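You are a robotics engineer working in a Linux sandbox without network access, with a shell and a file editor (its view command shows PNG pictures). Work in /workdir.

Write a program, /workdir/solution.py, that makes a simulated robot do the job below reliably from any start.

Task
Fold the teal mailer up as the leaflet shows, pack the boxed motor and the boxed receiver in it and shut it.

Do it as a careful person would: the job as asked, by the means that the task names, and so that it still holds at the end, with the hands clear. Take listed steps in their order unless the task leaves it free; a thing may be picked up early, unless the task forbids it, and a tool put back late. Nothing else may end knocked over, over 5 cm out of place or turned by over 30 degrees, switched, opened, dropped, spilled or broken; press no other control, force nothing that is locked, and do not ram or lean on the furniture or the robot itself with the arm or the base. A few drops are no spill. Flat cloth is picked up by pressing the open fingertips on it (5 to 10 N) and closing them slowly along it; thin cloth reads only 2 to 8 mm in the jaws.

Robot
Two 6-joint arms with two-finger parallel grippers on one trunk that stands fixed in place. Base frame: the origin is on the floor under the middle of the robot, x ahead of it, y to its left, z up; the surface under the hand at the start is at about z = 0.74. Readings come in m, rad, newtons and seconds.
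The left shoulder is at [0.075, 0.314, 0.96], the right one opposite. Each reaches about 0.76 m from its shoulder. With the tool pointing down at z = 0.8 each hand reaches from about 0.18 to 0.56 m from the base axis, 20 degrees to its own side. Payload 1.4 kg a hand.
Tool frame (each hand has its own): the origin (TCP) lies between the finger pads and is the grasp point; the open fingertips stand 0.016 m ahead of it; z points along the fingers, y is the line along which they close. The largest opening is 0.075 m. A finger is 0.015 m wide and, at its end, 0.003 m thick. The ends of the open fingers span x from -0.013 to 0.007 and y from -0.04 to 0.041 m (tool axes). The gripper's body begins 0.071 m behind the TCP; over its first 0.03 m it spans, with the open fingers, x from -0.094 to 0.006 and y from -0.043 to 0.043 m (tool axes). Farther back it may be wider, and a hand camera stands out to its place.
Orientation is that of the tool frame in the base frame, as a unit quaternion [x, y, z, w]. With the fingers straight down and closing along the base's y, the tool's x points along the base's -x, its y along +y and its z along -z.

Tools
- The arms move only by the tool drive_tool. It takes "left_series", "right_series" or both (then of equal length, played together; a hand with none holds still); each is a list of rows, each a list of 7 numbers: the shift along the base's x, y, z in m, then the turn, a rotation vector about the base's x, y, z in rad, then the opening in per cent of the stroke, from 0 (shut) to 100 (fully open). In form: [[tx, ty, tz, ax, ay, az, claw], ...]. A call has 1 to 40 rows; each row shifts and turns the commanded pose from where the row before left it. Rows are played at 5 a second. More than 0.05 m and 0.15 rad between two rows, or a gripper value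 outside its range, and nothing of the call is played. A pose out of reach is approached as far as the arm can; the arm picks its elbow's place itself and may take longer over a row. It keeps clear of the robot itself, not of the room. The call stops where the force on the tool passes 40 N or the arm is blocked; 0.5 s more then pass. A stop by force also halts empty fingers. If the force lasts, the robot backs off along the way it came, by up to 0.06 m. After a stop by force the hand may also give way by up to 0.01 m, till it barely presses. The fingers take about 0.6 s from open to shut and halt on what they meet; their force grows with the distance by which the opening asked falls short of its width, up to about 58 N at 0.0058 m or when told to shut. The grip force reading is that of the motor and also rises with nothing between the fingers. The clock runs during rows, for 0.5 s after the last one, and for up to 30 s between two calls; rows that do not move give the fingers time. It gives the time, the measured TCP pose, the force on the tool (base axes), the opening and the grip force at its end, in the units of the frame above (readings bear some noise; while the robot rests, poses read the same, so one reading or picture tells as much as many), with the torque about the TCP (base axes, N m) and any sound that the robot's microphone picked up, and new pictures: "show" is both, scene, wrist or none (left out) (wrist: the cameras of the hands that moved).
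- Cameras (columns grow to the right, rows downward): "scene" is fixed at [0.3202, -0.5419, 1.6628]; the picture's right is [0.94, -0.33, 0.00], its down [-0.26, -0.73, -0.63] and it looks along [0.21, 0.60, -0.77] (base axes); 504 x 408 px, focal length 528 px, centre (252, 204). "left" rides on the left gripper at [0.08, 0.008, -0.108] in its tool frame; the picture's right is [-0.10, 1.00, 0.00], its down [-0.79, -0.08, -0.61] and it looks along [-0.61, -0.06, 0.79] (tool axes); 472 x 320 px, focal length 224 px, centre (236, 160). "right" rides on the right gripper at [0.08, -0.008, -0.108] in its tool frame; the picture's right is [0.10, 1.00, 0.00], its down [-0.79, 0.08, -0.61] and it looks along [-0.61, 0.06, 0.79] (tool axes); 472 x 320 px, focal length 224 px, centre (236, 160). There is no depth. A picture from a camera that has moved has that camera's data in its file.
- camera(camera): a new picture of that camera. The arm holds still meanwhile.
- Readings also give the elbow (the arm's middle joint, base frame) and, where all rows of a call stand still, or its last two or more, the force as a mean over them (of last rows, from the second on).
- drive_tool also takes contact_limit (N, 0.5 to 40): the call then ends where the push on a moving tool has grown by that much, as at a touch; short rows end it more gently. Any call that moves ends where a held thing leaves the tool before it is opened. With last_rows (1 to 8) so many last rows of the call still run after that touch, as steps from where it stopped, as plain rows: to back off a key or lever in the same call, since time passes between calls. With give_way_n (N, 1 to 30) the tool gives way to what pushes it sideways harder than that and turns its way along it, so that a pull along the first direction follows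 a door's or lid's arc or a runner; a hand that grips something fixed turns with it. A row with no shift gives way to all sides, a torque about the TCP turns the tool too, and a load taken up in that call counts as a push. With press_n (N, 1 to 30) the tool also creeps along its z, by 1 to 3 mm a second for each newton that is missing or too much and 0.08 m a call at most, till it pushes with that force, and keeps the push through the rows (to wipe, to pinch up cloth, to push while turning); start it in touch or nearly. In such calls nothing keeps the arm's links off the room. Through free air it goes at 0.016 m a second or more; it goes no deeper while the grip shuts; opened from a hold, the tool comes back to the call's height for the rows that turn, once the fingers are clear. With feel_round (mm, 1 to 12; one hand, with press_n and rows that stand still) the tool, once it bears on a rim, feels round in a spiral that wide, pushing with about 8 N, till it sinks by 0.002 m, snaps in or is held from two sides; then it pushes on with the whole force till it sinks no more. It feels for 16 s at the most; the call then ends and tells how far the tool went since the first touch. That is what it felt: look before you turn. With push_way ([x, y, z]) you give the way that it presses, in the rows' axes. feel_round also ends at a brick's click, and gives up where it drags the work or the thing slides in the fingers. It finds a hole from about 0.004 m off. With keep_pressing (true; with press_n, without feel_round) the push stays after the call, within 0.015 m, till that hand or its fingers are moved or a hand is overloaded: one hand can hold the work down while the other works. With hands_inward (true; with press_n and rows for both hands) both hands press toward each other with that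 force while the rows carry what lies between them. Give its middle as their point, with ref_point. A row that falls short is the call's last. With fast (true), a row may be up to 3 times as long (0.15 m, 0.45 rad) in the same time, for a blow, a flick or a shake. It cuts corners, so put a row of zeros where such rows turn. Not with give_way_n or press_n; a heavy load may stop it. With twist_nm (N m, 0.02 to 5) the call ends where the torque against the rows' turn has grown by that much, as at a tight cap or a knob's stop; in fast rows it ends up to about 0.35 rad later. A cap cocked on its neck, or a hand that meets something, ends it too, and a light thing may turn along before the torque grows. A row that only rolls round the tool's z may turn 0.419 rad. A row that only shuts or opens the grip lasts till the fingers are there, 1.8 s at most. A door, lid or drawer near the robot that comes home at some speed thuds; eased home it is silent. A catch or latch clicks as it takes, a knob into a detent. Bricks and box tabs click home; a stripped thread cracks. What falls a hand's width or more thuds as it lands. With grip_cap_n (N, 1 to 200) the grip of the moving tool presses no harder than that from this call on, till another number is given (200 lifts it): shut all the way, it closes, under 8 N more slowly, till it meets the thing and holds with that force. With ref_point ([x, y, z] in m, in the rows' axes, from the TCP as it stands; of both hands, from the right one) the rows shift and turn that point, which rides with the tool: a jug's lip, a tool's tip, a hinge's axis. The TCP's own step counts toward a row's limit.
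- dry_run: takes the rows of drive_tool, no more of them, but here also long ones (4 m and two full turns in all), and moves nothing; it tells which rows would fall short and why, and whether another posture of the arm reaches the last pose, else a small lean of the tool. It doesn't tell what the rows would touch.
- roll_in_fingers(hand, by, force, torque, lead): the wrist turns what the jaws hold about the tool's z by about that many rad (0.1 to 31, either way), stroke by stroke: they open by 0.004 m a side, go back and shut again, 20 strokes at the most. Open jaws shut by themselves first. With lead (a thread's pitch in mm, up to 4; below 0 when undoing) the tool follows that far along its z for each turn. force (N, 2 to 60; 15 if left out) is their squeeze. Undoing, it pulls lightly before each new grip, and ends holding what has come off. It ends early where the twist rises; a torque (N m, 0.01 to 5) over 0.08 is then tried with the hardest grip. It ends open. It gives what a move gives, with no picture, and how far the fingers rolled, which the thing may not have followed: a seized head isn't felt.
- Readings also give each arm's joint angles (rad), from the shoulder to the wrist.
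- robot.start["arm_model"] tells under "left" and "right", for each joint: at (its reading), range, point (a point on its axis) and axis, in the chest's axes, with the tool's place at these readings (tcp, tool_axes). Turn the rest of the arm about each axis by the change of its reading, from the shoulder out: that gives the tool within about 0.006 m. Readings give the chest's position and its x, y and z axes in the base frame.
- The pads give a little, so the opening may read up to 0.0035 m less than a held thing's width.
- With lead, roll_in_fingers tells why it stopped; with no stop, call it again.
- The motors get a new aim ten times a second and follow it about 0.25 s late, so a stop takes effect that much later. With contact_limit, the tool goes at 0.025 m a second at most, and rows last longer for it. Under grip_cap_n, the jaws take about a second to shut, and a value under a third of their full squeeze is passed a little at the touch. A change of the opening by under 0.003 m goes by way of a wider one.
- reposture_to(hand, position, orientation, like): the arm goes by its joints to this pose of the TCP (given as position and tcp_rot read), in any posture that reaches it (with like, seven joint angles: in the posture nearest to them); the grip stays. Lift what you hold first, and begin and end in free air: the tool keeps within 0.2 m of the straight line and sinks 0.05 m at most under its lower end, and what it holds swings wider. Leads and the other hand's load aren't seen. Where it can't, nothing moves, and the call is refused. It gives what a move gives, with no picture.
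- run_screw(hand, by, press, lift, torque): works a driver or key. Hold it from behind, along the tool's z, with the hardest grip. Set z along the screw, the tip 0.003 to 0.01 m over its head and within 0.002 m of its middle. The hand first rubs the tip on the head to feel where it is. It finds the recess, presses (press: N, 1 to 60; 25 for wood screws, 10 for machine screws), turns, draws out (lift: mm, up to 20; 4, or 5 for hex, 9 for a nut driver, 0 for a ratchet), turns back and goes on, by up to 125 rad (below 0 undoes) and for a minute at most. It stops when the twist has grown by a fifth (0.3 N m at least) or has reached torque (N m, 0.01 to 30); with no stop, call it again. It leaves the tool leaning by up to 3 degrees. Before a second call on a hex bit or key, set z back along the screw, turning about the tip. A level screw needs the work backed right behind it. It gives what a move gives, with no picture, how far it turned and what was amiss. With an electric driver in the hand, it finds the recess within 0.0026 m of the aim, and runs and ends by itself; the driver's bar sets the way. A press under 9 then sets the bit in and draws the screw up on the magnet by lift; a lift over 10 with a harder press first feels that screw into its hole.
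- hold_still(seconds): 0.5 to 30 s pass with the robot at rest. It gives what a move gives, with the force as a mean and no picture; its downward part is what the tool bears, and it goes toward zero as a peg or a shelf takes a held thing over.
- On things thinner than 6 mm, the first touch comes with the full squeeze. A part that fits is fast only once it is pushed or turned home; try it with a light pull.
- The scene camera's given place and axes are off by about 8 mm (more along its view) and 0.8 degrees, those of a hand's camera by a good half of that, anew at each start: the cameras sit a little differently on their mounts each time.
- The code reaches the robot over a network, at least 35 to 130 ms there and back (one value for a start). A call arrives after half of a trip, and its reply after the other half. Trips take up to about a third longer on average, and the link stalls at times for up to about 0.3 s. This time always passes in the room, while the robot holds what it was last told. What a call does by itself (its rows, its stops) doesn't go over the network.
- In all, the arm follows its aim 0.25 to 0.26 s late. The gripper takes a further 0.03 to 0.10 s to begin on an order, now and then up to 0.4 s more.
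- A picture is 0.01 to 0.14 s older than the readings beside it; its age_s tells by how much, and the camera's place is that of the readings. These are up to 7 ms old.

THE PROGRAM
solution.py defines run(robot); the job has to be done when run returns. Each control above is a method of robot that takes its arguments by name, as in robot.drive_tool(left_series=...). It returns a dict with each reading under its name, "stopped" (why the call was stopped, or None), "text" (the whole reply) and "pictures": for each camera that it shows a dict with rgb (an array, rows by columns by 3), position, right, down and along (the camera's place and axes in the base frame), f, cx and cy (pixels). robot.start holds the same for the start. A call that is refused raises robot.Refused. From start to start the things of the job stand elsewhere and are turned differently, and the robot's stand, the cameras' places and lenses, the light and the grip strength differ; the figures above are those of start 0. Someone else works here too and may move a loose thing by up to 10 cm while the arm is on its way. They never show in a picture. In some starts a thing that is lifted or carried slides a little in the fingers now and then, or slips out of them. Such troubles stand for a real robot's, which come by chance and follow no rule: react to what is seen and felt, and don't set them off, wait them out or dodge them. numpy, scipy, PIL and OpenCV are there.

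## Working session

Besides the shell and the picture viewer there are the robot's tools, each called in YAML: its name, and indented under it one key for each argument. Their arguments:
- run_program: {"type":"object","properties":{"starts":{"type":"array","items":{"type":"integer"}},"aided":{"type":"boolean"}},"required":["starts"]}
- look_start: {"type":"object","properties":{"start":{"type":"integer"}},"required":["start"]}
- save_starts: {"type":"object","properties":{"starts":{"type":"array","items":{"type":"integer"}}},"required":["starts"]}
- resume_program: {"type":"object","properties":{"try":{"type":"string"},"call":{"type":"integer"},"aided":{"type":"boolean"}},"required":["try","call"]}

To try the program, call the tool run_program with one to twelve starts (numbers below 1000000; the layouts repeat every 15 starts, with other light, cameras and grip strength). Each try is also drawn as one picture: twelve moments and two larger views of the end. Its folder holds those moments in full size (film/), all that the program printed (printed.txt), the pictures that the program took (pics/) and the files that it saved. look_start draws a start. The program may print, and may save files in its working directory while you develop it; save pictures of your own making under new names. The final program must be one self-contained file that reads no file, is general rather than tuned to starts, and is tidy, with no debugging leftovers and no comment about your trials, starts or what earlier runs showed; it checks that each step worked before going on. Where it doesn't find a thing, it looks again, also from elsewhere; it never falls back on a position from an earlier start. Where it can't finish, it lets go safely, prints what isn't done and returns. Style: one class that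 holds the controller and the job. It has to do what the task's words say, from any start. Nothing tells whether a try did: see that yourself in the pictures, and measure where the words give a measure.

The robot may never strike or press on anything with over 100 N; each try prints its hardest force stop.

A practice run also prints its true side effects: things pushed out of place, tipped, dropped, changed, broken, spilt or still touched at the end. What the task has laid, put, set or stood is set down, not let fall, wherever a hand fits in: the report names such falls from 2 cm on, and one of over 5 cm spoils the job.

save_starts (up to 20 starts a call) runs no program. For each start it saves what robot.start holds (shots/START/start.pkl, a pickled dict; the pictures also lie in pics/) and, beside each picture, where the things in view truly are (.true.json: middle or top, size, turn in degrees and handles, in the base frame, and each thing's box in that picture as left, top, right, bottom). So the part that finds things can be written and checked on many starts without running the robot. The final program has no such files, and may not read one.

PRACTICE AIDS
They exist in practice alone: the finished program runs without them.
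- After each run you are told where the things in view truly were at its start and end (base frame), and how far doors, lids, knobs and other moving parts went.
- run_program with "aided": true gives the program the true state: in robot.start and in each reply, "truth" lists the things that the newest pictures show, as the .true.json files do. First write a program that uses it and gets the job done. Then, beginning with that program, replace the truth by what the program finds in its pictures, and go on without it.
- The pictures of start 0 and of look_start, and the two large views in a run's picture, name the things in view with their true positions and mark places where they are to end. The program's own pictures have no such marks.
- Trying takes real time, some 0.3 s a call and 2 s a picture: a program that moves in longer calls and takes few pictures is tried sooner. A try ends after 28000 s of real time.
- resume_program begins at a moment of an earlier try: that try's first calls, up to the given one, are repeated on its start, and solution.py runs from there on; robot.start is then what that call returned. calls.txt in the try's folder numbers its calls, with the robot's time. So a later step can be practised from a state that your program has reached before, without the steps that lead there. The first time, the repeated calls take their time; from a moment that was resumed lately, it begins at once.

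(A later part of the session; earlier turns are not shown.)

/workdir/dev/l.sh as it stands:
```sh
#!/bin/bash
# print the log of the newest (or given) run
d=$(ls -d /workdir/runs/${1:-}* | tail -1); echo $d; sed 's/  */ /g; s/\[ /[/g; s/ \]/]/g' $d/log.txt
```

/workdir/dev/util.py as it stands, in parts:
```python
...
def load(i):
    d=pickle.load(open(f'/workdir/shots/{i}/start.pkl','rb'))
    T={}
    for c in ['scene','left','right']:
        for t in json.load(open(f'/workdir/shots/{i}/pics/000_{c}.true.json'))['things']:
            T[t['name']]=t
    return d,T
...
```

```bash
cd /workdir/src; cat 2_see.py 3_cal.py
```

```text
    # ---- The mailer's model ----

    def build_blank(self):
        """A map of the flat blank's panels, and points along their edges."""
        self.panel_map = np.zeros((720, 840), np.uint8)
        points, normals, owners = [], [], []
        for index, (_, _, _, outline) in enumerate(BLANK.values()):
            outline = np.array(outline, float)
            cv2.fillPoly(self.panel_map, [np.int32(((outline + (210, 110)) * 2 - .5) * 8)], index + 1, shift=3)
            for start, end in zip(outline, np.roll(outline, -1, 0)):
                length = np.linalg.norm(end - start)
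                count = int(length / 4)
                points += [start + (end - start) * (k + .5) / count for k in range(count)]
                normals += [np.array([end[1] - start[1], start[0] - end[0], 0]) / length] * count
                owners += [index] * count
        self.edge_points, self.edge_normals, self.edge_owners = map(np.array, (points, normals, owners))
        self.edge_is_cut = self.panel_at(self.edge_points + self.edge_normals[:, :2]) == 0
        self.rides_on = np.eye(len(PANELS), dtype=bool)
        for index, (parent, *_) in enumerate(BLANK.values()):
            if parent:
                self.rides_on[index] |= self.rides_on[PANELS.index(parent)]

    def panel_at(self, points):
        cells = np.clip((points + (210, 110)) * 2, 0, (839, 719)).astype(int)
        return self.panel_map[cells[..., 1], cells[..., 0]]

    def mailer(self, state=None):
        """The state holds the mailer's x, y and yaw, then the angle of each crease."""
        x, y, yaw = (self.state if state is None else state)[:3]
        return frame(spin(Z * yaw), (x, y, TABLE))

    def angle(self, panel):
        return np.degrees(self.state[2 + PANELS.index(panel)])

    def expect(self, panel, degrees, doubt):
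        """Note where a crease should now stand, give or take `doubt` degrees."""
        index = 2 + PANELS.index(panel)
        self.state[index] = np.radians(degrees)
        self.spread[index], self.spread[:, index] = 0, 0
        self.spread[index, index] = np.radians(doubt) ** 2

    def panel_frames(self, state):
        """For each panel: where its flat coordinates lie, its crease's axis and a point on that."""
        frames, axes, pivots = [self.mailer(state)], [Z], [self.mailer(state)[:3, 3]]
        for (parent, away, crease, _), angle in zip(list(BLANK.values())[1:], state[3:]):
            held_by, axis, pivot = frames[PANELS.index(parent)], cross(away, Z), away * crease + Z * CARD / 2
            frames.append(held_by @ hinge(axis, pivot, angle))
            axes.append(held_by[:3, :3] @ axis)
            pivots.append(carry(held_by, pivot))
        return np.array(frames), np.array(axes), np.array(pivots)

    def depths(self, frames, eye, targets):
        """Where the rays from the eye meet each panel, as a share of the way to their targets."""
        result = np.full((len(frames), len(targets)), np.inf)
        for index, pose in enumerate(frames):
            start, rays = (eye - pose[:3, 3]) @ pose[:3, :3], (targets - eye) @ pose[:3, :3]
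            for face in (0, CARD):
                share = (face - start[2]) / np.where(np.abs(rays[:, 2]) < 1e-6, 1e-6, rays[:, 2])
                hit = (share > 0) & (self.panel_at(start[:2] + rays[:, :2] * share[:, None]) == index + 1)
                result[index, hit] = np.minimum(result[index, hit], share[hit])
        return result

    # ---- Pictures ----

    @staticmethod
    def given_camera(picture):
        axes = np.array([picture[key] for key in ('right', 'down', 'along')]).T
        return frame(Rotation.from_matrix(axes).as_matrix(), np.array(picture['position']) * 1e3)

    def wrist_camera(self, arm, tip, errors):
        return tip @ nudge(arm.mount, errors[22:])

    def take(self, side):
        """A view from a hand's camera, or with side 0 from the scene camera."""
        name = HANDS.get(side, 'scene')
        reply = self.robot.camera(camera=name)
        picture = reply['pictures'][name]
        self.calls += 1  #D
        self.keep_truth(reply)  #D
        rgb = picture['rgb'].astype(np.float32)
        red, green, blue = np.moveaxis(rgb, 2, 0)
        teal = (np.clip(((green - red) / (green + red + 10) - .06) / .14, 0, 1)
                * np.clip((.14 - np.abs((blue - green) / (blue + green + 10) + .01)) / .04, 0, 1))
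        view = SimpleNamespace(side=side, rgb=rgb, teal=teal, tint=green - red, focal=picture['f'],
                               centre=np.array([picture['cx'], picture['cy']]) - .5)
        if side:
            arm = self.arms[side]
            arm.local = np.zeros(6)
            tip = self.true_pose(arm, arm.joints)
            view.joints, view.pivot = arm.joints, tip[:3, 3]
            view.camera, view.doubt = self.wrist_camera(arm, tip, arm.errors), np.r_[[1.2] * 3, [.004] * 3]
        else:
            given = self.given_camera(picture)
            view.pivot = given[:3, 3]
            view.camera, view.doubt = nudge(given, self.scene_error), np.r_[[1] * 3, [.001] * 3]
        view.twist = np.zeros(6)
        view.hidden = self.robot_mask(view)
        return view

    @staticmethod
    def camera_of(view):
        pivot = frame(place=view.pivot)
        return nudge(pivot, view.twist) @ np.linalg.inv(pivot) @ view.camera

    def project(self, view, points):
        local = carry(np.linalg.inv(self.camera_of(view)), points)
        return view.centre + view.focal * local[..., :2] / np.maximum(local[..., 2:], 5)

    def on_level(self, view, pixels, height):
        """The points at a height over the table that these pixels show."""
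        camera = self.camera_of(view)
        rays = np.c_[(pixels - view.centre) / view.focal, np.ones(len(pixels))] @ camera[:3, :3].T
        return camera[:3, 3] + rays * ((TABLE + height - camera[2, 3]) / np.minimum(rays[:, 2], -1e-3))[:, None]

    @staticmethod
    def hand_shape(width):
        """Convex pieces of a hand, by their corners in the tip's frame."""
        def block(*spans):
            return np.stack(np.meshgrid(*spans), -1).reshape(-1, 3)
        pieces = [block((-102, 7), (-47, 47), (-102, -76)), block((-74, -14), (-30, 30), (-215, -100)),
                  block((-100, 7), (-28 - width / 2, 28 + width / 2), (-80, -72))]
        for sign in (1, -1):
            cuts = [block((least, 6), sign * (width / 2 + np.array([0, thick])), [-behind])
                    for behind, least, thick in FINGER]
            pieces += [np.vstack(pair) for pair in zip(cuts, cuts[1:])]
        return pieces + [block((-15, 75), (-13, 13), (-144, -134)), block((72, 106), (-20, 20), (-152, -120))]

    def robot_mask(self, view):
        """The part of a picture that the robot may cover."""
        mask = np.zeros(view.teal.shape, np.uint8)
        cube = np.stack(np.meshgrid(*[(-1, 1)] * 3), -1).reshape(-1, 3)
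        to_camera = np.linalg.inv(view.camera)
        for side, arm in self.arms.items():
            tip = self.true_pose(arm, arm.joints)
            pieces = [carry(tip, piece) for piece in self.hand_shape(arm.width)]
            if side == view.side:
                pieces = pieces[:-2]
            else:
                points = self.chain(arm, arm.joints)[1]
                pieces += [np.vstack([a + 36 * cube, b + 36 * cube]) for a, b in zip(points, points[1:])]
            for piece in pieces:
                piece = piece[carry(to_camera, piece)[:, 2] > 10]
                if len(piece) > 2:
                    pixels = np.clip(self.project(view, piece), -3000, 3000).astype(np.int32)
                    cv2.fillConvexPoly(mask, cv2.convexHull(pixels), 1)
        return cv2.dilate(mask, np.ones((7, 7), np.uint8))

    @staticmethod
    def sample(image, pixels, outside=0):
        return map_coordinates(image, [pixels[..., 1], pixels[..., 0]], order=1, cval=outside)

    def visible_edges(self, view, state):
        """The edge points that should show in a view as a step from teal to another colour."""
        frames, axes, pivots = self.panel_frames(state)
        eye = self.camera_of(view)[:3, 3]
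        poses = frames[self.edge_owners]
        upper = np.einsum('ni,ni->n', eye - poses[:, :3, 3], poses[:, :3, 2]) > CARD / 2
        points = np.einsum('nij,nj->ni', poses[:, :3, :3], np.c_[self.edge_points, CARD * upper]) + poses[:, :3, 3]
        normals = np.einsum('nij,nj->ni', poses[:, :3, :3], self.edge_normals)
        pixels = self.project(view, points)
        keep = np.flatnonzero(self.sample(view.hidden, pixels, 1) == 0)
        points, normals, pixels, faces = points[keep], normals[keep], pixels[keep], poses[keep, :3, 2]
        along = self.project(view, points + cross(faces, normals)) - pixels
        across = along[:, ::-1] * (1, -1) / np.maximum(np.linalg.norm(along, axis=1), 1e-6)[:, None]
        zoom = np.einsum('ni,ni->n', self.project(view, points + normals) - pixels, across)
        across *= np.sign(zoom)[:, None]
        back = points + faces * np.where(upper[keep], -CARD, CARD)[:, None]
        rim = np.einsum('ni,ni->n', self.project(view, back) - pixels, across)
        distance = np.linalg.norm(points - eye, axis=1)
        camera = self.camera_of(view)
        outward = across @ camera[:3, :2].T * (distance / view.focal)[:, None]
        inside, outside = np.split(self.depths(frames, eye, np.vstack(
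            [points - 1.5 * outward, points + (2 + np.maximum(rim, 0))[:, None] * outward])), 2, axis=1)
        owners = self.edge_owners[keep]
        own = inside[owners, np.arange(len(keep))]
        cut = self.edge_is_cut[keep]
        usable = (np.isfinite(own) & (inside.min(0) > own - 1 / distance) & (np.abs(zoom) > .1)
                  & np.where(cut, (rim > 1.2) & (outside.min(0) > 1) | np.isinf(outside.min(0)),
                             (rim < 0) & np.isinf(outside.min(0))))
        return SimpleNamespace(points=points[usable], pixels=pixels[usable], across=across[usable],
                               owners=owners[usable], axes=axes, pivots=pivots)

    def find_steps(self, view, edges, reach):
        """For each edge point, how far off the nearest clear step lies and how clear it is."""
        span = int(min(30, 2.5 * reach.max() + 2))
        offsets = np.arange(-span - 2, span + 2.1, .5)
        line = edges.pixels[:, None] + edges.across[:, None] * offsets[:, None]
        teal, tint = self.sample(view.teal, line, np.nan), self.sample(view.tint, line)
        teal[self.sample(view.hidden, line) > 0] = np.nan
        step = np.nan_to_num(np.minimum(teal[:, :-8], teal[:, 1:-7] + .3) - np.minimum(teal[:, 6:-2], teal[:, 8:]))
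        step *= np.clip((tint[:, 3:-5] - tint[:, 5:-3]) / (.25 * np.abs(tint[:, :-8]) + 3), 0, 2) / 4 + .5
        rows = np.arange(len(step))
        best = np.argmax(step * np.exp(-.5 * (offsets[4:-4] / (1.5 * reach[:, None] + 1.5)) ** 2), axis=1)
        window = np.minimum.accumulate(tint[rows[:, None], best[:, None] + np.arange(9)][:, 1:], axis=1)
        share = (window - window[:, -1:]) / (window[:, :1] - window[:, -1:] + 1e-3)
        return offsets[best] + .25 + share.sum(1) / 2, np.clip((step[rows, best] - .2) / .4, 0, 1)

    def edge_slopes(self, view, edges):
        """How each edge point moves across its edge with the state and with the camera."""
        camera = self.camera_of(view)
        local = carry(np.linalg.inv(camera), edges.points)
        pull = np.c_[edges.across, -np.einsum('ni,ni->n', edges.across, local[:, :2]) / local[:, 2]]
        pull = pull * (view.focal / local[:, 2:]) @ camera[:3, :3].T
        swing = cross(edges.axes, edges.points[:, None] - edges.pivots)
        by_state = np.c_[pull[:, :2], np.einsum('nki,ni->nk', swing, pull) * self.rides_on[edges.owners]]
        return by_state, -np.c_[pull, cross(edges.points - view.pivot, pull)]

    def fit(self, views, state, spread, start=None, widths=(12, 8, 5, 3, 2, 1.2, .8, .8)):
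        """Fit the model's edges to the views. Gives the state, its spread and the share of edges found."""
        size = len(state)
        prior = np.diag(np.r_[np.zeros(size), np.concatenate([view.doubt ** 2 for view in views])])
        prior[:size, :size] = spread
        mean = np.r_[state, np.zeros(6 * len(views))]
        guess = np.r_[state if start is None else start, np.concatenate([view.twist for view in views])]
        for width in widths:
            matrix = np.linalg.inv(prior)
            vector = matrix @ (mean - guess)
            found, sought = np.zeros((2, len(PANELS)))
            for number, view in enumerate(views):
                edges = view.edges = self.visible_edges(view, guess[:size])
                if not len(edges.points):
                    continue
                slopes = np.zeros((len(edges.points), len(guess)))
                slopes[:, :size], slopes[:, size + 6 * number:][:, :6] = self.edge_slopes(view, edges)
                reach = np.clip(np.sqrt(np.einsum('ni,ij,nj->n', slopes, prior, slopes)), .8, width)
                misses, clear = self.find_steps(view, edges, reach)
                weights = clear / (1 + (misses / reach) ** 2) ** 2 / (reach + .4) ** 2
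                matrix += slopes.T @ (slopes * weights[:, None])
                vector += slopes.T @ (weights * misses)
                view.hits = (clear > .3) & (np.abs(misses) < 1.5)
                found += np.bincount(edges.owners, view.hits, len(PANELS))
                sought += np.bincount(edges.owners, minlength=len(PANELS))
            guess = guess + np.linalg.solve(matrix, vector)
            for view, twist in zip(views, guess[size:].reshape(-1, 6)):
                view.twist = twist
        return SimpleNamespace(state=guess[:size], spread=np.linalg.inv(matrix)[:size, :size], found=found,
                               sought=sought, share=found.sum() / max(sought.sum(), 30),
                               certainty=matrix[size:, size:])

    def silhouette(self, view, state):
        mask = np.zeros(view.teal.shape, np.uint8)
        to_camera = np.linalg.inv(self.camera_of(view))
        for pose, (*_, outline) in zip(self.panel_frames(state)[0], BLANK.values()):
            points = carry(pose, np.c_[outline, np.full(len(outline), CARD / 2)])
            points = points[carry(to_camera, points)[:, 2] > 10]
            if len(points) > 2:
                cv2.fillPoly(mask, [np.int32(np.clip(self.project(view, points), -3000, 3000) * 8)], 1, shift=3)
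        return mask

    def from_above(self, view, image, middle, half, cell):
        """An image redrawn as a map of the table about `middle`, rows along x and columns along y."""
        ticks = np.arange(-half, half + 1, cell)
        grid = np.stack(np.meshgrid(middle[0] + ticks, middle[1] + ticks, [TABLE + CARD], indexing='ij'), -1)
        pixels = self.project(view, grid[:, :, 0]).astype(np.float32)
        return cv2.remap(image.astype(np.float32), pixels[..., 0], pixels[..., 1], cv2.INTER_LINEAR)

    def search(self, views, state, half, yaws):
        """The state with the place and yaw at which the mailer best covers the teal in the views."""
        cell, size = 4, 252
        maps = [self.from_above(view, (2 * view.teal - 1) * (1 - view.hidden), state, half + size, cell)
                for view in views]
        best = (-np.inf, state)
        for yaw in yaws:
            trial = np.r_[state[:2], state[2] + np.radians(yaw), state[3:]]
            score = 0
            for view, evidence in zip(views, maps):
                if state[3:].any():
                    shape = self.from_above(view, self.silhouette(view, trial), state, size, cell)
                else:
                    ticks = np.arange(-size, size + 1, cell)
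                    flat = np.stack(np.meshgrid(ticks, ticks, indexing='ij'), -1) @ spin(Z * trial[2])[:2, :2]
                    shape = np.float32(self.panel_at(flat) > 0)
                score = score + cv2.matchTemplate(evidence, shape, cv2.TM_CCORR)
            trial[:2] += np.array(np.unravel_index(np.argmax(score), score.shape)) * cell - half
            best = max(best, (score.max(), trial), key=lambda pair: pair[0])
        return best[1]

    def look(self, *sides, shift=4):
        """Update the mailer's model from these cameras; it may have slid by `shift` mm."""
        since = self.calls  #D
        views = [self.take(side) for side in sides]
        spread = self.spread + np.diag(np.r_[shift, shift, shift / 150, [.01] * (len(PANELS) - 1)] ** 2)
        start = self.state.copy()
        true = self.true_angles(since)  #D
        self.save_look(views, spread, true)  #D
        for p, a in true.items(): start[2 + PANELS.index(p)] = np.radians(a)  #D
        self.state = start  #D
        fit = self.fit(views, self.state, spread, start)
        self.report(views, fit, true)  #D
        if fit.share > .6:
            self.state, self.spread = fit.state, fit.spread
            for view in views:
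                if view.side:
                    self.arms[view.side].local = view.twist
        for arm in self.arms.values():
            arm.goal = self.true_pose(arm, arm.wanted)

    # ---- Learning the arms' and cameras' errors from the flat blank ----

    def sight(self, view, rough):
        """Place a hand's camera against the flat blank, for the calibration."""
        view.doubt = np.r_[[15] * 3, [.05] * 3] if rough else np.r_[[5] * 3, [.02] * 3]
        still = np.eye(len(self.state)) * 1e-10
        state = self.search([view], self.state, 60, range(-9, 10, 3)) if rough else self.state
        fit = self.fit([view], state, still, widths=(16, 12, 8, 8, 5, 5, 3, 2, 1.2, .8, .8))
        self.log('sight', view.side, fit.share, fit.sought.sum(), view.twist[:3], view.twist[3:] * 1e3)  #D
        if fit.share > .75 and fit.found.sum() > 70:
            noise = np.linalg.inv(fit.certainty) + np.diag(np.r_[[.7] * 3, [.0025] * 3] ** 2)
            self.sightings[-1].append((view.side, view.joints, np.linalg.cholesky(np.linalg.inv(noise)).T,
                                       np.linalg.inv(self.mailer(state)) @ self.camera_of(view)))

    def tip_corners(self, width):
        return np.array([(TIP_CORNER + Y * width / 2) * (1, sign, 1) for sign in (1, -1)])

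    def find_fingertips(self, side, views):
        """The pixels of both open fingertips, in what the views of a hand have in common."""
        arm, view = self.arms[side], views[0]
        colours = np.array([each.rgb[..., ::2] - each.rgb[..., 1:2] for each in views])
        colourful = np.median(np.linalg.norm(colours, axis=3), axis=0)
        local = carry(np.linalg.inv(arm.mount), self.tip_corners(arm.width))
        found = []
        for guess in view.centre + view.focal * local[:, :2] / local[:, 2:]:
            corner = np.int32(guess) - (30, 30)
            patch = cv2.resize(colourful[corner[1]:, corner[0]:][:70, :60], None, fx=4, fy=4)
            grey = np.uint8(patch < (np.percentile(patch, 3) + np.percentile(patch, 60)) / 2)
            _, labels, stats, _ = cv2.connectedComponentsWithStats(cv2.morphologyEx(grey, cv2.MORPH_OPEN, np.ones((3, 3))))
            if len(stats) < 2:
                return None
            rows, columns = np.nonzero(labels == 1 + np.argmax(stats[1:, cv2.CC_STAT_AREA]))
            found.append(corner + np.array([columns[rows < rows.min() + 8].mean() + .5, rows.min()]) / 4 - .5)
        found = np.array(found)
        self.log('tips', side, found.ravel())  #D
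        return (found - view.centre) / view.focal, arm.width

    def solve_errors(self):
        """The arms' errors, and the blank's places, that explain all sightings best."""
        def sighting(side, joints, weight, camera, values):
            arm, errors = self.arms[side], values[:count]
            seen = self.mailer(values[count:]) @ camera @ np.linalg.inv(self.wrist_camera(arm, np.eye(4), errors))
            return weight @ twist_between(self.true_pose(arm, joints, errors), seen)

        def fingertips(side, rays, width, errors):
            camera = self.wrist_camera(self.arms[side], np.eye(4), errors)
            local = carry(np.linalg.inv(camera), self.tip_corners(width))
            return (local[:, :2] / local[:, 2:] - rays).ravel() / .0015

        count = len(ERROR_SPREAD)
        own = {RIGHT: np.arange(count), LEFT: count + np.arange(count)}
        terms = [(partial(fingertips, side, *seen), own[side]) for side, seen in self.fingertips.items() if seen]
        for place, sightings in enumerate(self.sightings):
            terms += [(partial(sighting, *seen), np.r_[own[seen[0]], 2 * count + 3 * place + np.arange(3)])
                      for seen in sightings]
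        values = np.concatenate([self.arms[RIGHT].errors, self.arms[LEFT].errors] + self.blank_places)
        mean = np.r_[np.zeros(2 * count), values[2 * count:]]
        spread = np.r_[ERROR_SPREAD, ERROR_SPREAD, [30, 30, .1] * len(self.sightings)]
        for tolerance in (1e3, 30, 6, 6):
            matrix, vector = np.eye(len(values)), (mean - values) / spread
            allm = []  #D
            for term, used in terms:
                misfit = term(values[used])
                slopes = np.array([term(values[used] + step) - misfit for step in np.diag(spread[used] * 1e-3)]) * 1e3
                weight = 1 / (1 + misfit @ misfit / tolerance ** 2)
                matrix[np.ix_(used, used)] += weight * slopes @ slopes.T
                vector[used] -= weight * slopes @ misfit
                allm.append(np.linalg.norm(misfit))  #D
            values = values + spread * np.linalg.solve(matrix, vector)
        for side, arm in self.arms.items():
            arm.errors = values[own[side]]
            arm.goal = self.true_pose(arm, arm.wanted)
        self.blank_places = list(values[2 * count:].reshape(-1, 3))
        self.state[:3] = self.blank_places[-1]
        self.log('solved', np.percentile(allm, [50, 90, 100]), np.sqrt(np.mean((values / spread)[:2 * count] ** 2)), self.state[:2], np.degrees(self.state[2]))  #D

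    def square_frame(self, place):
        """A frame on the table that lies as the mailer's does when its lid is farthest from the robot."""
        return self.mailer(np.r_[place[:2], -np.pi / 2])

    def reachable(self, side, point):
        try:
            return self.joints_for(self.arms[side], point.pose, USUAL_POSTURE)[2] < 2.65
        except Failed:
            return False

    def calibrate(self, viewpoints):
        """Look at the flat blank from several places and learn where hands and cameras truly are."""
        origin = self.square_frame(carry(self.mailer(), BLANK_MIDDLE))
        self.sightings.append([])
        self.blank_places.append(self.state[:3].copy())
        views = {side: [] for side in HANDS}
        for number, (place, angles) in enumerate(viewpoints):
            points = {side: self.at(side, place, attitude(*angles), STROKE, origin=origin) for side in HANDS}
            points = {side: [point] for side, point in points.items() if self.reachable(side, point)}
            if points:
                self.move(points)
            for side in points:
                views[side].append(self.take(side))
                self.sight(views[side][-1], rough=len(views[side]) < 3)
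            if number < 2:
                self.solve_errors()
        for side in HANDS:
            if len(views[side]) > 2 and not self.fingertips.get(side):
                self.fingertips[side] = self.find_fingertips(side, views[side])
        self.solve_errors()
        if min(sum(seen[0] == side for seen in self.sightings[-1]) for side in HANDS) < 2:
            raise Failed('the hand cameras did not find the blank')
        view = self.take(0)
        view.doubt = np.r_[[12] * 3, [.015] * 3]
        if self.fit([view], self.state, np.eye(len(self.state)) * 1e-10).share > .6:
            self.scene_error = self.scene_error + view.twist
        self.log('scene', self.scene_error[:3], self.scene_error[3:] * 1e3)  #D
```

```bash
cd /workdir/src; cat 4_lay.py 5_tools.py dev.py mk.py 9_tail.py; cat x/lib.py x/a.py
```

```text
    # ---- Laying things out ----

    def find_blank(self):
        origin = self.square_frame((300, 0))
        self.move({side: [self.at(side, (200, 0, 200), attitude(10, 30, 30), STROKE, origin=origin)] for side in HANDS})
        views = [self.take(side) for side in (0, RIGHT, LEFT)]
        self.state[:3] = 450, 0, 0
        self.state = self.search(views, self.state, 280, range(0, 360, 6))
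        self.log('found', self.state[:2], np.degrees(self.state[2]))  #D

    def drag_blank(self, target):
        """Slide the flat blank under both hands' fingertips until it lies square at the target."""
        final = carry(self.square_frame(target), BLANK_MIDDLE)
        for _ in range(9):
            middle = carry(self.mailer(), BLANK_MIDDLE)
            swing = wrap(-90 - np.degrees(self.state[2]))
            if abs(swing) < 3 and np.linalg.norm(final - middle) < 9:
                return
            swing = np.clip(swing, -60, 60)

            def stroke(side, share, height, push=(0, 0, 0)):
                place = turn(Z, side * swing * (share - .5)) @ (62, 0, height)
                return self.at(side, place, attitude(28, 65, 5), push=push,
                               origin=self.square_frame(middle + (final - middle) * share))

            def pressed(side, share, drag):
                point = stroke(side, share, CARD, (0, 0, -4))
                way = stroke(side, share + .01, CARD).pose[:3, 3] - point.pose[:3, 3]
                point.push = point.push + drag * way / (np.linalg.norm(way) + .01)
                return point

            self.move({side: [stroke(side, 0, 45), stroke(side, 0, 12)] for side in HANDS})
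            self.move({side: [stroke(side, 0, CARD), pressed(side, 0, 0)] for side in HANDS}, 4)
            self.move({side: [pressed(side, share, 2.5) for share in np.linspace(0, 1, 9)] for side in HANDS}, 8)
            self.move({side: [stroke(side, 1, CARD), stroke(side, 1, 15)] for side in HANDS}, 6)
            origin = self.square_frame(final)
            self.move({side: [self.at(side, (100, -70, 90), attitude(15, 40, 20), origin=origin)] for side in HANDS})
            self.state[2] += np.radians(swing)
            self.state[:2] += (final - carry(self.mailer(), BLANK_MIDDLE))[:2]
            self.look(RIGHT, LEFT, shift=15)
        raise Failed('the blank does not follow the fingertips')

    # ---- Handling card ----

    def lie(self, side, name, degrees=None):
        """Where a panel's flat coordinates lie for the right hand, at its own or another angle."""
        panel = name if name in BLANK else (name, side)
        state = self.state.copy()
        if degrees is not None:
            state[2 + PANELS.index(panel)] = np.radians(degrees)
        mirror = np.diag([side, 1., 1, 1])
        return mirror @ np.linalg.inv(self.mailer()) @ self.panel_frames(state)[0][PANELS.index(panel)] @ mirror

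    @staticmethod
    def ahead(axes, way, finger=None):
        """How far the end of the shut fingers, or of one finger, reaches along `way` from its middle."""
        return np.abs(way @ axes) @ (6, 2.5 if finger is None else 1.25, 0)

    def against(self, side, name, point, axes, push=(0, 0, 0), gap=0):
        """A waypoint with the shut fingertips behind a point of a panel and the fingers just touching
        its outer face or its edge; `push` is in the panel's axes."""
        panel = self.lie(side, name)
        local = FINGER_EDGES @ (panel[:3, :3].T @ axes).T + (*point, 0)
        behind = self.panel_at(local[:, :2]) == 1 + PANELS.index(name if name in BLANK else (name, RIGHT))
        return self.at(side, carry(panel, (*point, -gap - local[behind, 2].max())), axes, push=panel[:3, :3] @ push)

    def hold(self, side, place, axes, force=15):
        """Pin the card to the table with shut fingers."""
        x, y, z = place
        z += self.ahead(axes, Z)
        self.move({side: [self.at(side, (x, y, z) - axes[:, 2] * 45, axes), self.at(side, (x, y, z + 6), axes)]})
        self.move({side: [self.at(side, (x, y, z), axes), self.at(side, (x, y, z), axes, push=-force * Z)]}, 4)

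    def let_go(self, side, rise=15):
        self.move({side: [self.here(side), self.here(side, rise * Z)]}, 8)

    def pry(self, side, name, edge, outward, axes, degrees, force, opening=60):
        """Lift a flat panel by the friction of one fingertip on its edge."""
        lower = axes[:, 1] * -np.sign(axes[2, 1]) * (opening / 2 + 1.25)
        offset = outward * self.ahead(axes, outward, 1) + Z * self.ahead(axes, Z, 1) - lower

        def go(pace, *steps):
            path = []
            for angle, gap, rise, inward, up in steps:
                panel = self.lie(side, name, angle)
                path.append(self.at(side, carry(panel, edge) + offset + gap * outward + rise * Z, axes, opening,
                                    panel[:3, :3] @ (up * Z - inward * outward)))
            self.move({side: path}, pace)

        go(35, (0, 12, 35, 0, 0), (0, 7, 6, 0, 0))
        self.look(side)
        go(4, (0, 7, 0, 0, 0), (0, 7, 0, 0, -4))
        go(3, (0, 0, 0, 2.5, -4), (0, 0, 0, force + 2.5, -3.5))
        go(3, (0, 0, 0, force, -1), (0, 0, 0, force, 0),
           *[(angle, 0, 0, force, force * .4) for angle in np.linspace(0, degrees, 5)[1:]])
        self.log(self.peek(side))  #D
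        go(6, (degrees * .6, 0, 0, force / 2, 0), (degrees / 2, 0, 0, 0, 0), (degrees / 2, 20, 0, 0, 0))

    def note(self, side, name, degrees, doubt=8):
        self.expect(name if name in BLANK else (name, side), degrees, doubt)

    def pinch(self, side, name, degrees, point, axes, opening=0, back=0):
        """A waypoint with the fingers about a panel that stands at this angle; `axes` are given for the flat panel."""
        panel = self.lie(side, name, degrees)
        return self.at(side, carry(panel, (*point, CARD / 2) - back * axes[:, 2]), panel[:3, :3] @ axes, opening)

    def scoop(self, side, name, point, depth, axes, slope=42):
        """Slip a finger under a panel that stands a little open, and grip it `depth` inside its edge."""
        opening, grip = 24, self.lie(side, name, slope)
        edge = (*point, 0) - depth * axes[:, 2]
        tool = grip[:3, :3] @ axes

        def under(degrees, back=0, rise=0):
            tip = carry(self.lie(side, name, degrees), edge) + depth * tool[:, 2] - back * axes[:, 2]
            tip[2] = max(tip[2], 1 + self.ahead(tool, Z, 1)) + rise
            return self.at(side, tip + grip[:3, 2] * opening / 2, tool, opening)

        rest = self.angle(name if name in BLANK else (name, side))
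        self.move({side: [under(rest, depth + 22, 40), under(rest, depth + 10, 3)]})
        self.move({side: [under(rest, depth + 4), under(rest), under((rest + slope) / 2)]}, 4)
        self.log('scoop', self.peek(side))  #D
        self.move({side: [self.pinch(side, name, slope, point, axes, opening) for opening in (12, 0, 0)]}, 4)
        self.note(side, name, slope)


    def shifted(self, side, point, shift):
        """A waypoint shifted along the mailer's axes, without its push."""
        shift = self.mailer()[:3, :3] @ (np.array(shift) * (side, 1, 1))
        return SimpleNamespace(pose=frame(place=shift) @ point.pose, opening=point.opening, push=np.zeros(3))
    # ---- development ----
    calls = 0
    verbose = True
    truth = {}
    out = None

    def log(self, *a):
        if MailerJob.out is None:
            MailerJob.out = open('log.txt', 'w')
        f = lambda v: np.array2string(v, precision=1, suppress_small=True, max_line_width=200) if isinstance(v, np.ndarray) else (f'{v:.2f}' if isinstance(v, float) else str(v))
        print(self.calls, *map(f, a), file=MailerJob.out, flush=True)

    def keep_truth(self, reply):
        for t in reply.get('truth') or []:
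            self.truth[t['name']] = dict(t, call=self.calls)

    def true_angles(self, since):
        out = {}
        for p in PANELS[1:]:
            n = p if isinstance(p, str) else HANDS[p[1]] + ' ' + p[0]
            n = n.replace('wing', 'lid wing').replace('top', 'wall top').replace('outer', 'outer wall').replace('inner', 'inner wall')
            n = {'front': 'front wall', 'back': 'back wall', 'tuck': 'tuck flap'}.get(n, n)
            t = self.truth.get('teal mailer ' + n)
            if t and t['call'] > since:
                out[p] = t['now']
        return out

    @staticmethod
    def short(p):
        return p if isinstance(p, str) else 'RL'[p[1] < 0] + ''.join(w[0] for w in p[0].split())

    def trace(self, paths):
        M = self.mailer()
        for side in paths if self.verbose else ():
            arm = self.arms[side]
            mirror = np.array([side, 1, 1])
            err = (self.true_pose(arm, arm.joints)[:3, 3] - arm.goal[:3, 3]) @ M[:3, :3] * mirror
            ex = [l[:260].replace("out of reach, approached as far as the arm can","OOR") for l in self.reading['text'].split('\n') if not l.startswith(('left_', 'right_', 'left joints', 'right joints', 'time_s', 'chest', 'stops so far'))]
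            self.log(' ', arm.name[0], self.tip(side), 'e', err, 'F', self.felt(side) @ M[:3, :3] * mirror, 'w%.0f' % arm.width, *ex, *(['GAP %.0f' % self.gap()] if self.gap() < 35 else []))

    def mark(self, name):
        import pickle
        d = {k: v for k, v in vars(self).items() if k not in ('robot', 'reading', 'panel_map', 'edge_points', 'edge_normals', 'edge_owners', 'edge_is_cut')}
        pickle.dump(d, open(f'mark_{name}.pkl', 'wb'))
        self.log('MARK', name, 't=%.0f' % self.reading['time_s'])

    def overlay(self, view, state, name):
        im = cv2.resize(np.uint8(255 * (view.rgb / 255) ** .8), None, fx=2, fy=2, interpolation=cv2.INTER_CUBIC)
        if hasattr(view, 'hits') and len(view.hits) == len(view.edges.points):
            for p, h in zip(self.visible_edges(view, state).pixels if 0 else view.edges.pixels, view.hits):
                cv2.circle(im, tuple(np.int32((p * 2 + .5) * 8)), 8, (255, 255, 0) if h else (255, 0, 0), -1, shift=3)
        cv2.drawContours(im, cv2.findContours(cv2.resize(view.hidden, None, fx=2, fy=2), cv2.RETR_LIST, cv2.CHAIN_APPROX_SIMPLE)[0], -1, (120, 120, 255))
        cv2.imwrite(name, im[..., ::-1])

    def save_look(self, views, spread, true):
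        import pickle
        vs = [dict(vars(v), rgb=np.uint8(v.rgb), teal=None, tint=None) for v in views]
        pickle.dump((vs, self.state.copy(), spread, true), open(f'look_{self.calls:03d}.pkl', 'wb'))

    def report(self, views, fit, true):
        d = (fit.state[:2] - self.state[:2])
        a = np.degrees(fit.state[3:]); sd = np.degrees(np.sqrt(np.diag(fit.spread)[3:]))
        txt = ' '.join(f"{self.short(p)}={v:.0f}" + (f"~{s:.0f}" if s > 2.5 else '') + (f"({true[p]:.0f})" if p in true else '') for p, v, s in zip(PANELS[1:], a, sd) if abs(v) > 2.5 or abs(true.get(p, 0)) > 1.5)
        self.log('LOOK', [v.side for v in views], '%.2f/%d' % (fit.share, fit.sought.sum()), fit.state[:2], '%.1f' % wrap(np.degrees(fit.state[2])), 'd', d, txt)
        for v in views:
            self.overlay(v, fit.state, f'v{self.calls:03d}_{HANDS.get(v.side, "scene")[0]}.jpg')

    def peek(self, *sides):
        since = self.calls
        for side in sides:
            self.calls += 1
            self.keep_truth(self.robot.camera(camera=HANDS.get(side, 'scene')))
        t = self.truth.get('teal mailer', {})
        return ' '.join([str(t.get('centre')), str(t.get('yaw'))] + [f'{self.short(p)}={a:.1f}' for p, a in self.true_angles(since).items() if abs(a) > .45])

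    _clouds = {}

    def cloud(self, w):
        from scipy.spatial import ConvexHull
        w = int(round(w / 5) * 5)
        if w not in self._clouds:
            P = []
            for piece in self.hand_shape(w):
                for t in piece[ConvexHull(piece).simplices].astype(float):
                    n = int(max(np.linalg.norm(t[0] - t[1]), np.linalg.norm(t[0] - t[2]), np.linalg.norm(t[1] - t[2])) / 9) + 1
                    P += [t[0] + (t[1] - t[0]) * i / n + (t[2] - t[0]) * j / n for i in range(n + 1) for j in range(n + 1 - i)]
            P = np.array(P)
            self._clouds[w] = P[np.unique(np.round(P / 8), axis=0, return_index=True)[1]]
        return self._clouds[w]

    def body(self, arm, joints):
        pose, p, ax = self.chain(arm, joints)
        links = np.vstack([np.linspace(a, b, 14) for a, b in [(p[2], p[3]), (p[3], p[4]), (p[4], p[5]), (p[4] - 30 * ax[4], p[4] + 30 * ax[4])]])
        return carry(pose, self.cloud(arm.width)), links

    def gap(self, joints=None):
        from scipy.spatial import cKDTree
        if joints is None:
            shift = lambda arm: self.true_pose(arm, arm.joints) @ np.linalg.inv(self.chain(arm, arm.joints)[0])
            a, b = [[carry(shift(arm), q) for q in self.body(arm, arm.joints)] for arm in self.arms.values()]
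        else:
            a, b = [self.body(arm, q) for arm, q in zip(self.arms.values(), joints)]
        return min(cKDTree(a[i]).query(b[k], distance_upper_bound=160)[0].min() - 36 * (i + k) for i in (0, 1) for k in (0, 1))

#!/usr/bin/env python3
"""mk.py final | mk.py [exp.py] [RUN mark]"""
import sys,glob,base64,zlib,os,pickle
os.chdir('/workdir/src');a=sys.argv[1:]
parts=sorted(glob.glob('[0-8]*_*.py'));body=''.join(open(p).read() for p in parts)
if a==['final']:
    s=''.join(l for l in (body+open('9_tail.py').read()).splitlines(True) if not l.rstrip().endswith('#D'))
else:
    s=body+open('dev.py').read()
    if a and a[0].endswith('.py'): s+='\n'+open('x/lib.py').read()+open('x/'+a.pop(0)).read()
    else: s+='\ndef exp(job): job.run()\n'
    if a:
        d=glob.glob(f'/workdir/runs/{a[0]}*')[0];raw=open(f'{d}/mark_{a[1]}.pkl','rb').read()
        s+=f'''
def run(robot):
    import pickle,zlib,base64
    job=MailerJob.__new__(MailerJob);vars(job).update(pickle.loads(zlib.decompress(base64.b64decode({base64.b64encode(zlib.compress(raw))!r}))))
    job.robot,job.reading=robot,robot.start;job.build_blank()
    for arm in job.arms.values(): job.read_arm(arm)
    exp(job)
'''
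        print('resume',d[9:],pickle.loads(raw)['calls'])
    else: s+='\ndef run(robot):\n    exp(MailerJob(robot))\n'
open(os.environ.get('OUT','/workdir/solution.py'),'w').write(s)

def run(robot):
    MailerJob(robot).run()
def put(j,S,o,t,i):
    j.note(S,'outer',o);j.note(S,'top',t);j.note(S,'inner',i)

def err(self,side):
    arm=self.arms[side]
    return (self.true_pose(arm, arm.joints)[:3, 3] - arm.goal[:3, 3]) @ self.mailer()[:3, :3]*(side,1,1)

def curl(self, side, y=-21, axes=attitude(9.5,90,-12,-24), opening=45, f=3):
    lower = axes[:, 1] * -np.sign(axes[2, 1]) * (opening / 2 + 1.25)
    offset = X * self.ahead(axes, X, 1) + Z * self.ahead(axes, Z, 1) - lower
    def go(pace, *steps):
        path = []
        for angles, gap, rise, inward, up in steps:
            put(self,side,*angles)
            path.append(self.at(side, carry(self.lie(side,'inner'), (200,y,0)) + offset + gap * X + rise * Z, axes, opening, up * Z - inward * X))
        self.move({side: path}, pace)
        return err(self,side)
    F=(0,0,0)
    for k in range(5):
        go(35, (F, 12, 35, 0, 0), (F, 7, 6, 0, 0))
        self.look(side)
        go(4, (F, 7, 0, 0, 0), (F, 7, 0, 0, -3))
        go(3, (F, 0, 0, 2.5, -3), (F, 0, 0, 4.8, -2.5))
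        go(4, (F, 0, 0, f, -1), (F, 0, 0, f, 0),((3,1,1),0,0,f,.3),((6,6,6),0,0,f,.3),((10,10,9),0,0,f,0),((16,12,11),0,0,f,-.4))
        self.log(self.peek(-side))
        go(5,((25,11,10),0,0,2.6,-.7),((36,9,8),0,0,2,-.8))
        self.log(self.peek(-side))
        go(10,((22,3,3),0,0,1,0),((17,0,0),5,0,0,0),((17,0,0),20,15,0,0))
        self.look(side)
        if self.true_angles(0)['outer',side]+self.true_angles(0)['top',side]>7: break

def twist(j,S,y=-12,depth=40,skew=-20):
    o,t,i=[j.angle((n,S)) for n in ('outer','top','inner')]
    def wp(o,t,i,opening=0,back=0,push=(0,0,0),lift=0):
        put(j,S,o,t,i);E=carry(j.lie(S,'inner'),(200,y,1.5));phi=max(42,o+t+i)
        A=attitude(90-phi,90,0,skew);along=turn(Y,-phi)@X;up=turn(Y,-phi)@Z
        tip=E-(depth-back)*along+up*lift
        return j.at(S,tip,A,opening,push)
    d=max(0,42-o-t-i);G=(o+d*.7,t+d*.15,i+d*.15);w=26;lift=0 if d<5 else 6
    j.move({S:[j.shifted(S,wp(o,t,i,w,depth+15,lift=lift),(15,0,25)),wp(o,t,i,w,depth+12,lift=lift)]})
    j.move({S:[wp(o,t,i,w,depth-16,lift=lift),wp(*(np.array(G)+(o,t,i))/2,w,depth-22,lift=9),wp(*G,w,depth-24,lift=9 if d>5 else 0),wp(*G,w,lift=6),wp(*G,10),wp(*G,0),wp(*G,0)]},5);j.log('pinched',j.peek(-S))
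    C=lambda o,c,p:-c*turn(Y,-o)@X+p*turn(Y,-o)@Z
    j.move({S:[wp(35,14,13,push=C(35,5,0)),wp(40,35,12,push=C(40,4,.3))]},6);j.log('top',j.peek(-S))
    j.move({S:[wp(25,70,9,push=C(25,1,0)),wp(3,97,8,push=C(3,0,-1))]},8);j.log('top',j.peek(-S))
    j.move({S:[wp(0,55,2,push=(0,0,-2))]},12)
    j.move({S:[wp(0,45,14,push=(5,0,-20)),wp(0,5,60,push=(4,0,-21))]},6);j.log('pressed',j.peek(-S))
    j.move({S:[wp(0,3,75,push=(0,0,-18)),wp(0,3,90,push=(0,0,-16))]},8);j.log('twisted',j.peek(-S))
    j.move({S:[wp(0,40,55)]+[wp(o,(106-o)/2,(106-o)/2,push=C(o,0,o/40)) for o in (20,40,60,80,100)]},12);j.log('outer',j.peek(-S))
    j.move({S:[wp(75,14,14),wp(50,25,25),wp(50,25,25,30),wp(50,25,25,30),wp(50,25,25,30,depth+10)]},12)
    put(j,S,48,25,25)

def roll(j,S,y=0):
    def fork(o,T,b,a=None,gap=0):
        i=T/2;put(j,S,o,T-i,i)
        P,O=j.lie(S,'inner'),j.lie(S,'outer')
        U=carry(P,(147.1+b,y,-gap-np.interp(o+T,(200,260),(2.5,0))))
        M=58*np.clip((T-50)/130,0,1)
        tilt,push=np.interp(o+T,(40,110),(48,55)),P[:3,2]*M/b
        if not a:
            p=j.against(S,'inner',(147.1+b,y),attitude(tilt,90,0,-20),gap=gap)
            U=carry(np.linalg.inv(j.mailer()),p.pose[:3,3])*(S,1,1)
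            opening=np.clip((U[2]-16)/.8,0,49)
            pass
        if a:
            d=U-carry(O,(140.2-a,y,0));opening=np.linalg.norm(d);tilt=np.degrees(np.arctan2(d[2],-d[0]))
            push=push+O[:3,2]*max(0,50-np.cross(U-(83.2,y,1.5),push)@-Y)/(57-a)
        A=attitude(tilt,90,0,-np.interp(o+T,(100,200),(20,30)))
        return j.at(S,U+turn(Y,tilt)@X*opening/2,A,opening,push)
    o0,t0,i0=[j.angle((n,S)) for n in ('outer','top','inner')];p=fork(o0,t0+i0,42,gap=4)
    j.move({S:[j.shifted(S,p,(45,0,35)),j.shifted(S,p,(20,0,0))]});j.move({S:[p]},6)
    for grp in [[(o0+8,t0+i0+8,42),(66,80,41)],[(70,95,41,16),(72,115,40,18),(74,135,40,25)],[(75,148,40,32),(76,158,40,36),(76,166,40,38)]]:
        path=[fork(*g) for g in grp];j.move({S:path},6);j.log(grp[-1][:3],j.peek(-S))
    j.mark('forked')
    squeeze(j,S,y)

def squeeze(j,S,y=0):
    def grip(o,opening,f=.8,z=101,down=0):
        put(j,S,o,90,90);O=j.lie(S,'outer')
        return j.at(S,carry(O,(z,y,opening/2)),attitude(90-o,90,0,-30),opening,O[:3,2]*f-down*Z)
    j.move({S:[grip(77,15),grip(77,10.5),grip(77,10.5),grip(77,10.5)]},6);j.log('shut',j.peek(-S))
    j.move({S:[grip(90,10.5)]},4);j.log('90',j.peek(-S))
    j.move({S:[grip(102,10.5)]},4);j.log('102',j.peek(-S))
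    j.move({S:[grip(102,5)]*4},4,grip_cap_n=8);j.log('cap',j.peek(-S))
    j.move({S:[grip(95,5,0,99,14)]},6);j.log('down',j.peek(-S))
    j.move({S:[grip(90,5,0,99,0)]},4)
    j.move({S:[j.here(S,opening=36)]*3+[j.here(S,(-30,0,70),36)]},10,grip_cap_n=200);j.log('free',j.peek(-S,S))

def exp(j):
    S=RIGHT;j.verbose=True
    twist(j,S)
    j.look(S);j.mark('twisted')
    roll(j,S)
```

View /workdir/start0/pics/000_scene.png

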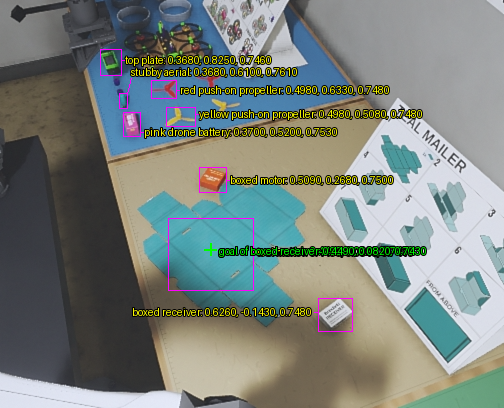

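```bash
cd /workdir; ls shots | head -30; python3 -c "
import json,glob
f=sorted(glob.glob('shots/0/pics/*scene*.true.json')+glob.glob('shots/0/*scene*.true.json'))[0]
d=json.load(open(f))
for t in (d if isinstance(d,list) else d.get('things',d)):
    if 'mailer' in str(t.get('name')) or 'boxed' in str(t.get('name')): print(t)
"; ls runs | tail -8; cat runs/060*/printed.txt | head -50; dev/l.sh 060 | tail -50
```

```text
0
1
10
11
12
13
14
2
3
4
5
6
7
8
9
{'name': 'teal mailer', 'centre': [0.445, 0.081, 0.741], 'size': [0.166, 0.089, 0.003], 'yaw': -65.0, 'tilt': 0, 'foot_top_z': [0.74, 0.743], 'box': [168, 218, 253, 290]}
{'name': 'boxed motor', 'centre': [0.509, 0.268, 0.75], 'size': [0.046, 0.046, 0.02], 'yaw': 137.0, 'tilt': 0, 'foot_top_z': [0.74, 0.76], 'box': [199, 167, 226, 192]}
{'name': 'teal mailer inside', 'top': [0.449, 0.082, 0.743], 'size': [0.122, 0.062], 'yaw': -65.0}
{'name': 'boxed receiver', 'centre': [0.626, -0.143, 0.748], 'size': [0.054, 0.036, 0.016], 'yaw': 17.0, 'tilt': 0, 'foot_top_z': [0.74, 0.756], 'box': [318, 298, 352, 331]}
053_start3
054_start3
055_start3
056_start3
057_start3
058_start3
059_start3
060_start3
/workdir/runs/060_start3
79 r [202.1 -13.5 36.1] e [-0.3 -1.5 -1.7] F [0.4 0.2 0.7] w26
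80 r [148.1 -15.7 39.7] e [0.6 -3.7 -3.2] F [0.4 -0.4 0.6] w2
81 pinched [0.414, 0.0, 0.741] -91.0 Ro=25.6 Rt=8.2 Ri=7.9
82 r [127.1 -13.9 56.9] e [-2.3 -1.9 -0.8] F [-2.9 0. -1.8] w2
83 top [0.415, 0.0, 0.741] -90.0 Ro=36.8 Rt=37.5 Ri=12.6
84 r [134.2 -11.8 24.6] e [-0.7 0.2 1.] F [0.2 0.4 -2.3] w2
85 top [0.415, 0.0, 0.741] -90.0 Ro=2.1 Rt=93.1 Ri=12.6
86 r [150.4 -13.6 18.5] e [-0.8 -1.6 0.6] F [-0.6 0.9 -3.] w2
87 r [155.3 -16.3 10.5] e [2.7 -4.3 -3.3] F [3.8 0.1 -20.2] w2
88 pressed [0.415, 0.0, 0.741] -90.0 Rt=0.9 Ri=63.3
89 r [146.3 -15.6 13.9] e [-0.1 -3.6 -0.8] F [-0. 0.6 -17.] w2
90 twisted [0.415, 0.0, 0.741] -90.0 Rt=0.6 Ri=92.3
91 r [64.8 -14. 78.5] e [-3.4 -2. 1.7] F [-1.9 0.6 -2.] w2
92 outer [0.415, 0.0, 0.742] -90.0 Ro=99.5 Rt=6.9 Ri=-0.6
93 r [110.4 -12.5 113.1] e [-0.3 -0.5 -0.6] F [0.1 0. 0.4] w30
94 LOOK [1] 0.89/89 [403.4 -1.6] -90.0 d [1. 0.7] Ro=49(48) Rt=28~5(26) Ri=24~6(25)
94 MARK twisted t=132
95 r [156.6 -0.4 73.8] e [-1.1 -0.4 -0.3] F [0.7 -0.2 0.2] w49
96 r [137. -0.2 73.9] e [-0.6 -0.2 -0.2] F [-0.1 0.5 -0.1] w49
97 r [85.3 -0.3 69.] e [-1.7 -0.3 2.4] F [-0.4 0.5 -1.] w49
98 (66, 80, 41) [0.415, 0.0, 0.741] -90.0 Ro=71.7 Rt=32.8 Ri=31.7
99 r [69.7 2.1 42.5] e [-5.4 2.1 4.4] F [-0.9 0.9 -2.3] w39
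100 (74, 135, 40) [0.415, 0.0, 0.741] -90.0 Ro=83.1 Rt=64.3 Ri=58.5
101 r [72.5 3.9 34.8] e [-7. 3.9 12.5] F [-4.9 4. -7.4] w23 stopped in row 4 (right hand): the held thing left the tool; the commanded pose is now the measured one
102 r [69.8 4.9 28.7] e [-9.7 4.9 6.4] F [-0.7 -0.7 0.1] w18
103 (76, 166, 40) [0.417, 0.008, 0.741] -91.0 Ro=75.0 Rt=92.3 Ri=64.4
103 MARK forked t=147
104 r [74.7 6.2 27.1] e [-8.8 6.2 7.5] F [-0.4 1.3 -3.7] w13
105 shut [0.417, 0.008, 0.741] -90.0 Ro=76.0 Rt=101.9 Ri=69.5
106 r [68. 7.1 28.3] e [-11.4 7.1 9.] F [0.7 -0.1 -1.] w13
107 90 [0.418, 0.009, 0.741] -90.0 Ro=88.8 Rt=75.2 Ri=96.6
108 r [64.1 7.7 27.4] e [-11.8 7.7 9.3] F [0.2 0.6 -2.7] w11
109 102 [0.418, 0.009, 0.741] -90.0 Ro=99.2 Rt=53.3 Ri=121.2
110 r [66.6 9.1 28.1] e [-11.9 9.1 9.4] F [0.3 0. -2.4] w11
111 cap [0.418, 0.009, 0.741] -90.0 Ro=98.9 Rt=53.8 Ri=121.2
112 r [79.4 -12.7 4.5] e [-1.4 -12.7 -12.7] F [1.3 -0.1 -9.6] w6
113 down [0.41, 0.003, 0.741] -90.0 Ro=93.1 Rt=67.4 Ri=115.9
114 r [80.4 -9.2 7.8] e [-1.8 -9.2 -9.5] F [1.8 -0.7 4.9] w6
115 r [81.5 -30.7 84.9] e [-0.7 -0.7 -2.4] F [0.3 -0.3 1.] w36
117 free [0.409, 0.003, 0.741] -91.0 Ro=55.0 Rt=56.0 Ri=67.8 Lfe=0.8 Lbe=0.8 Lo=0.5
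```

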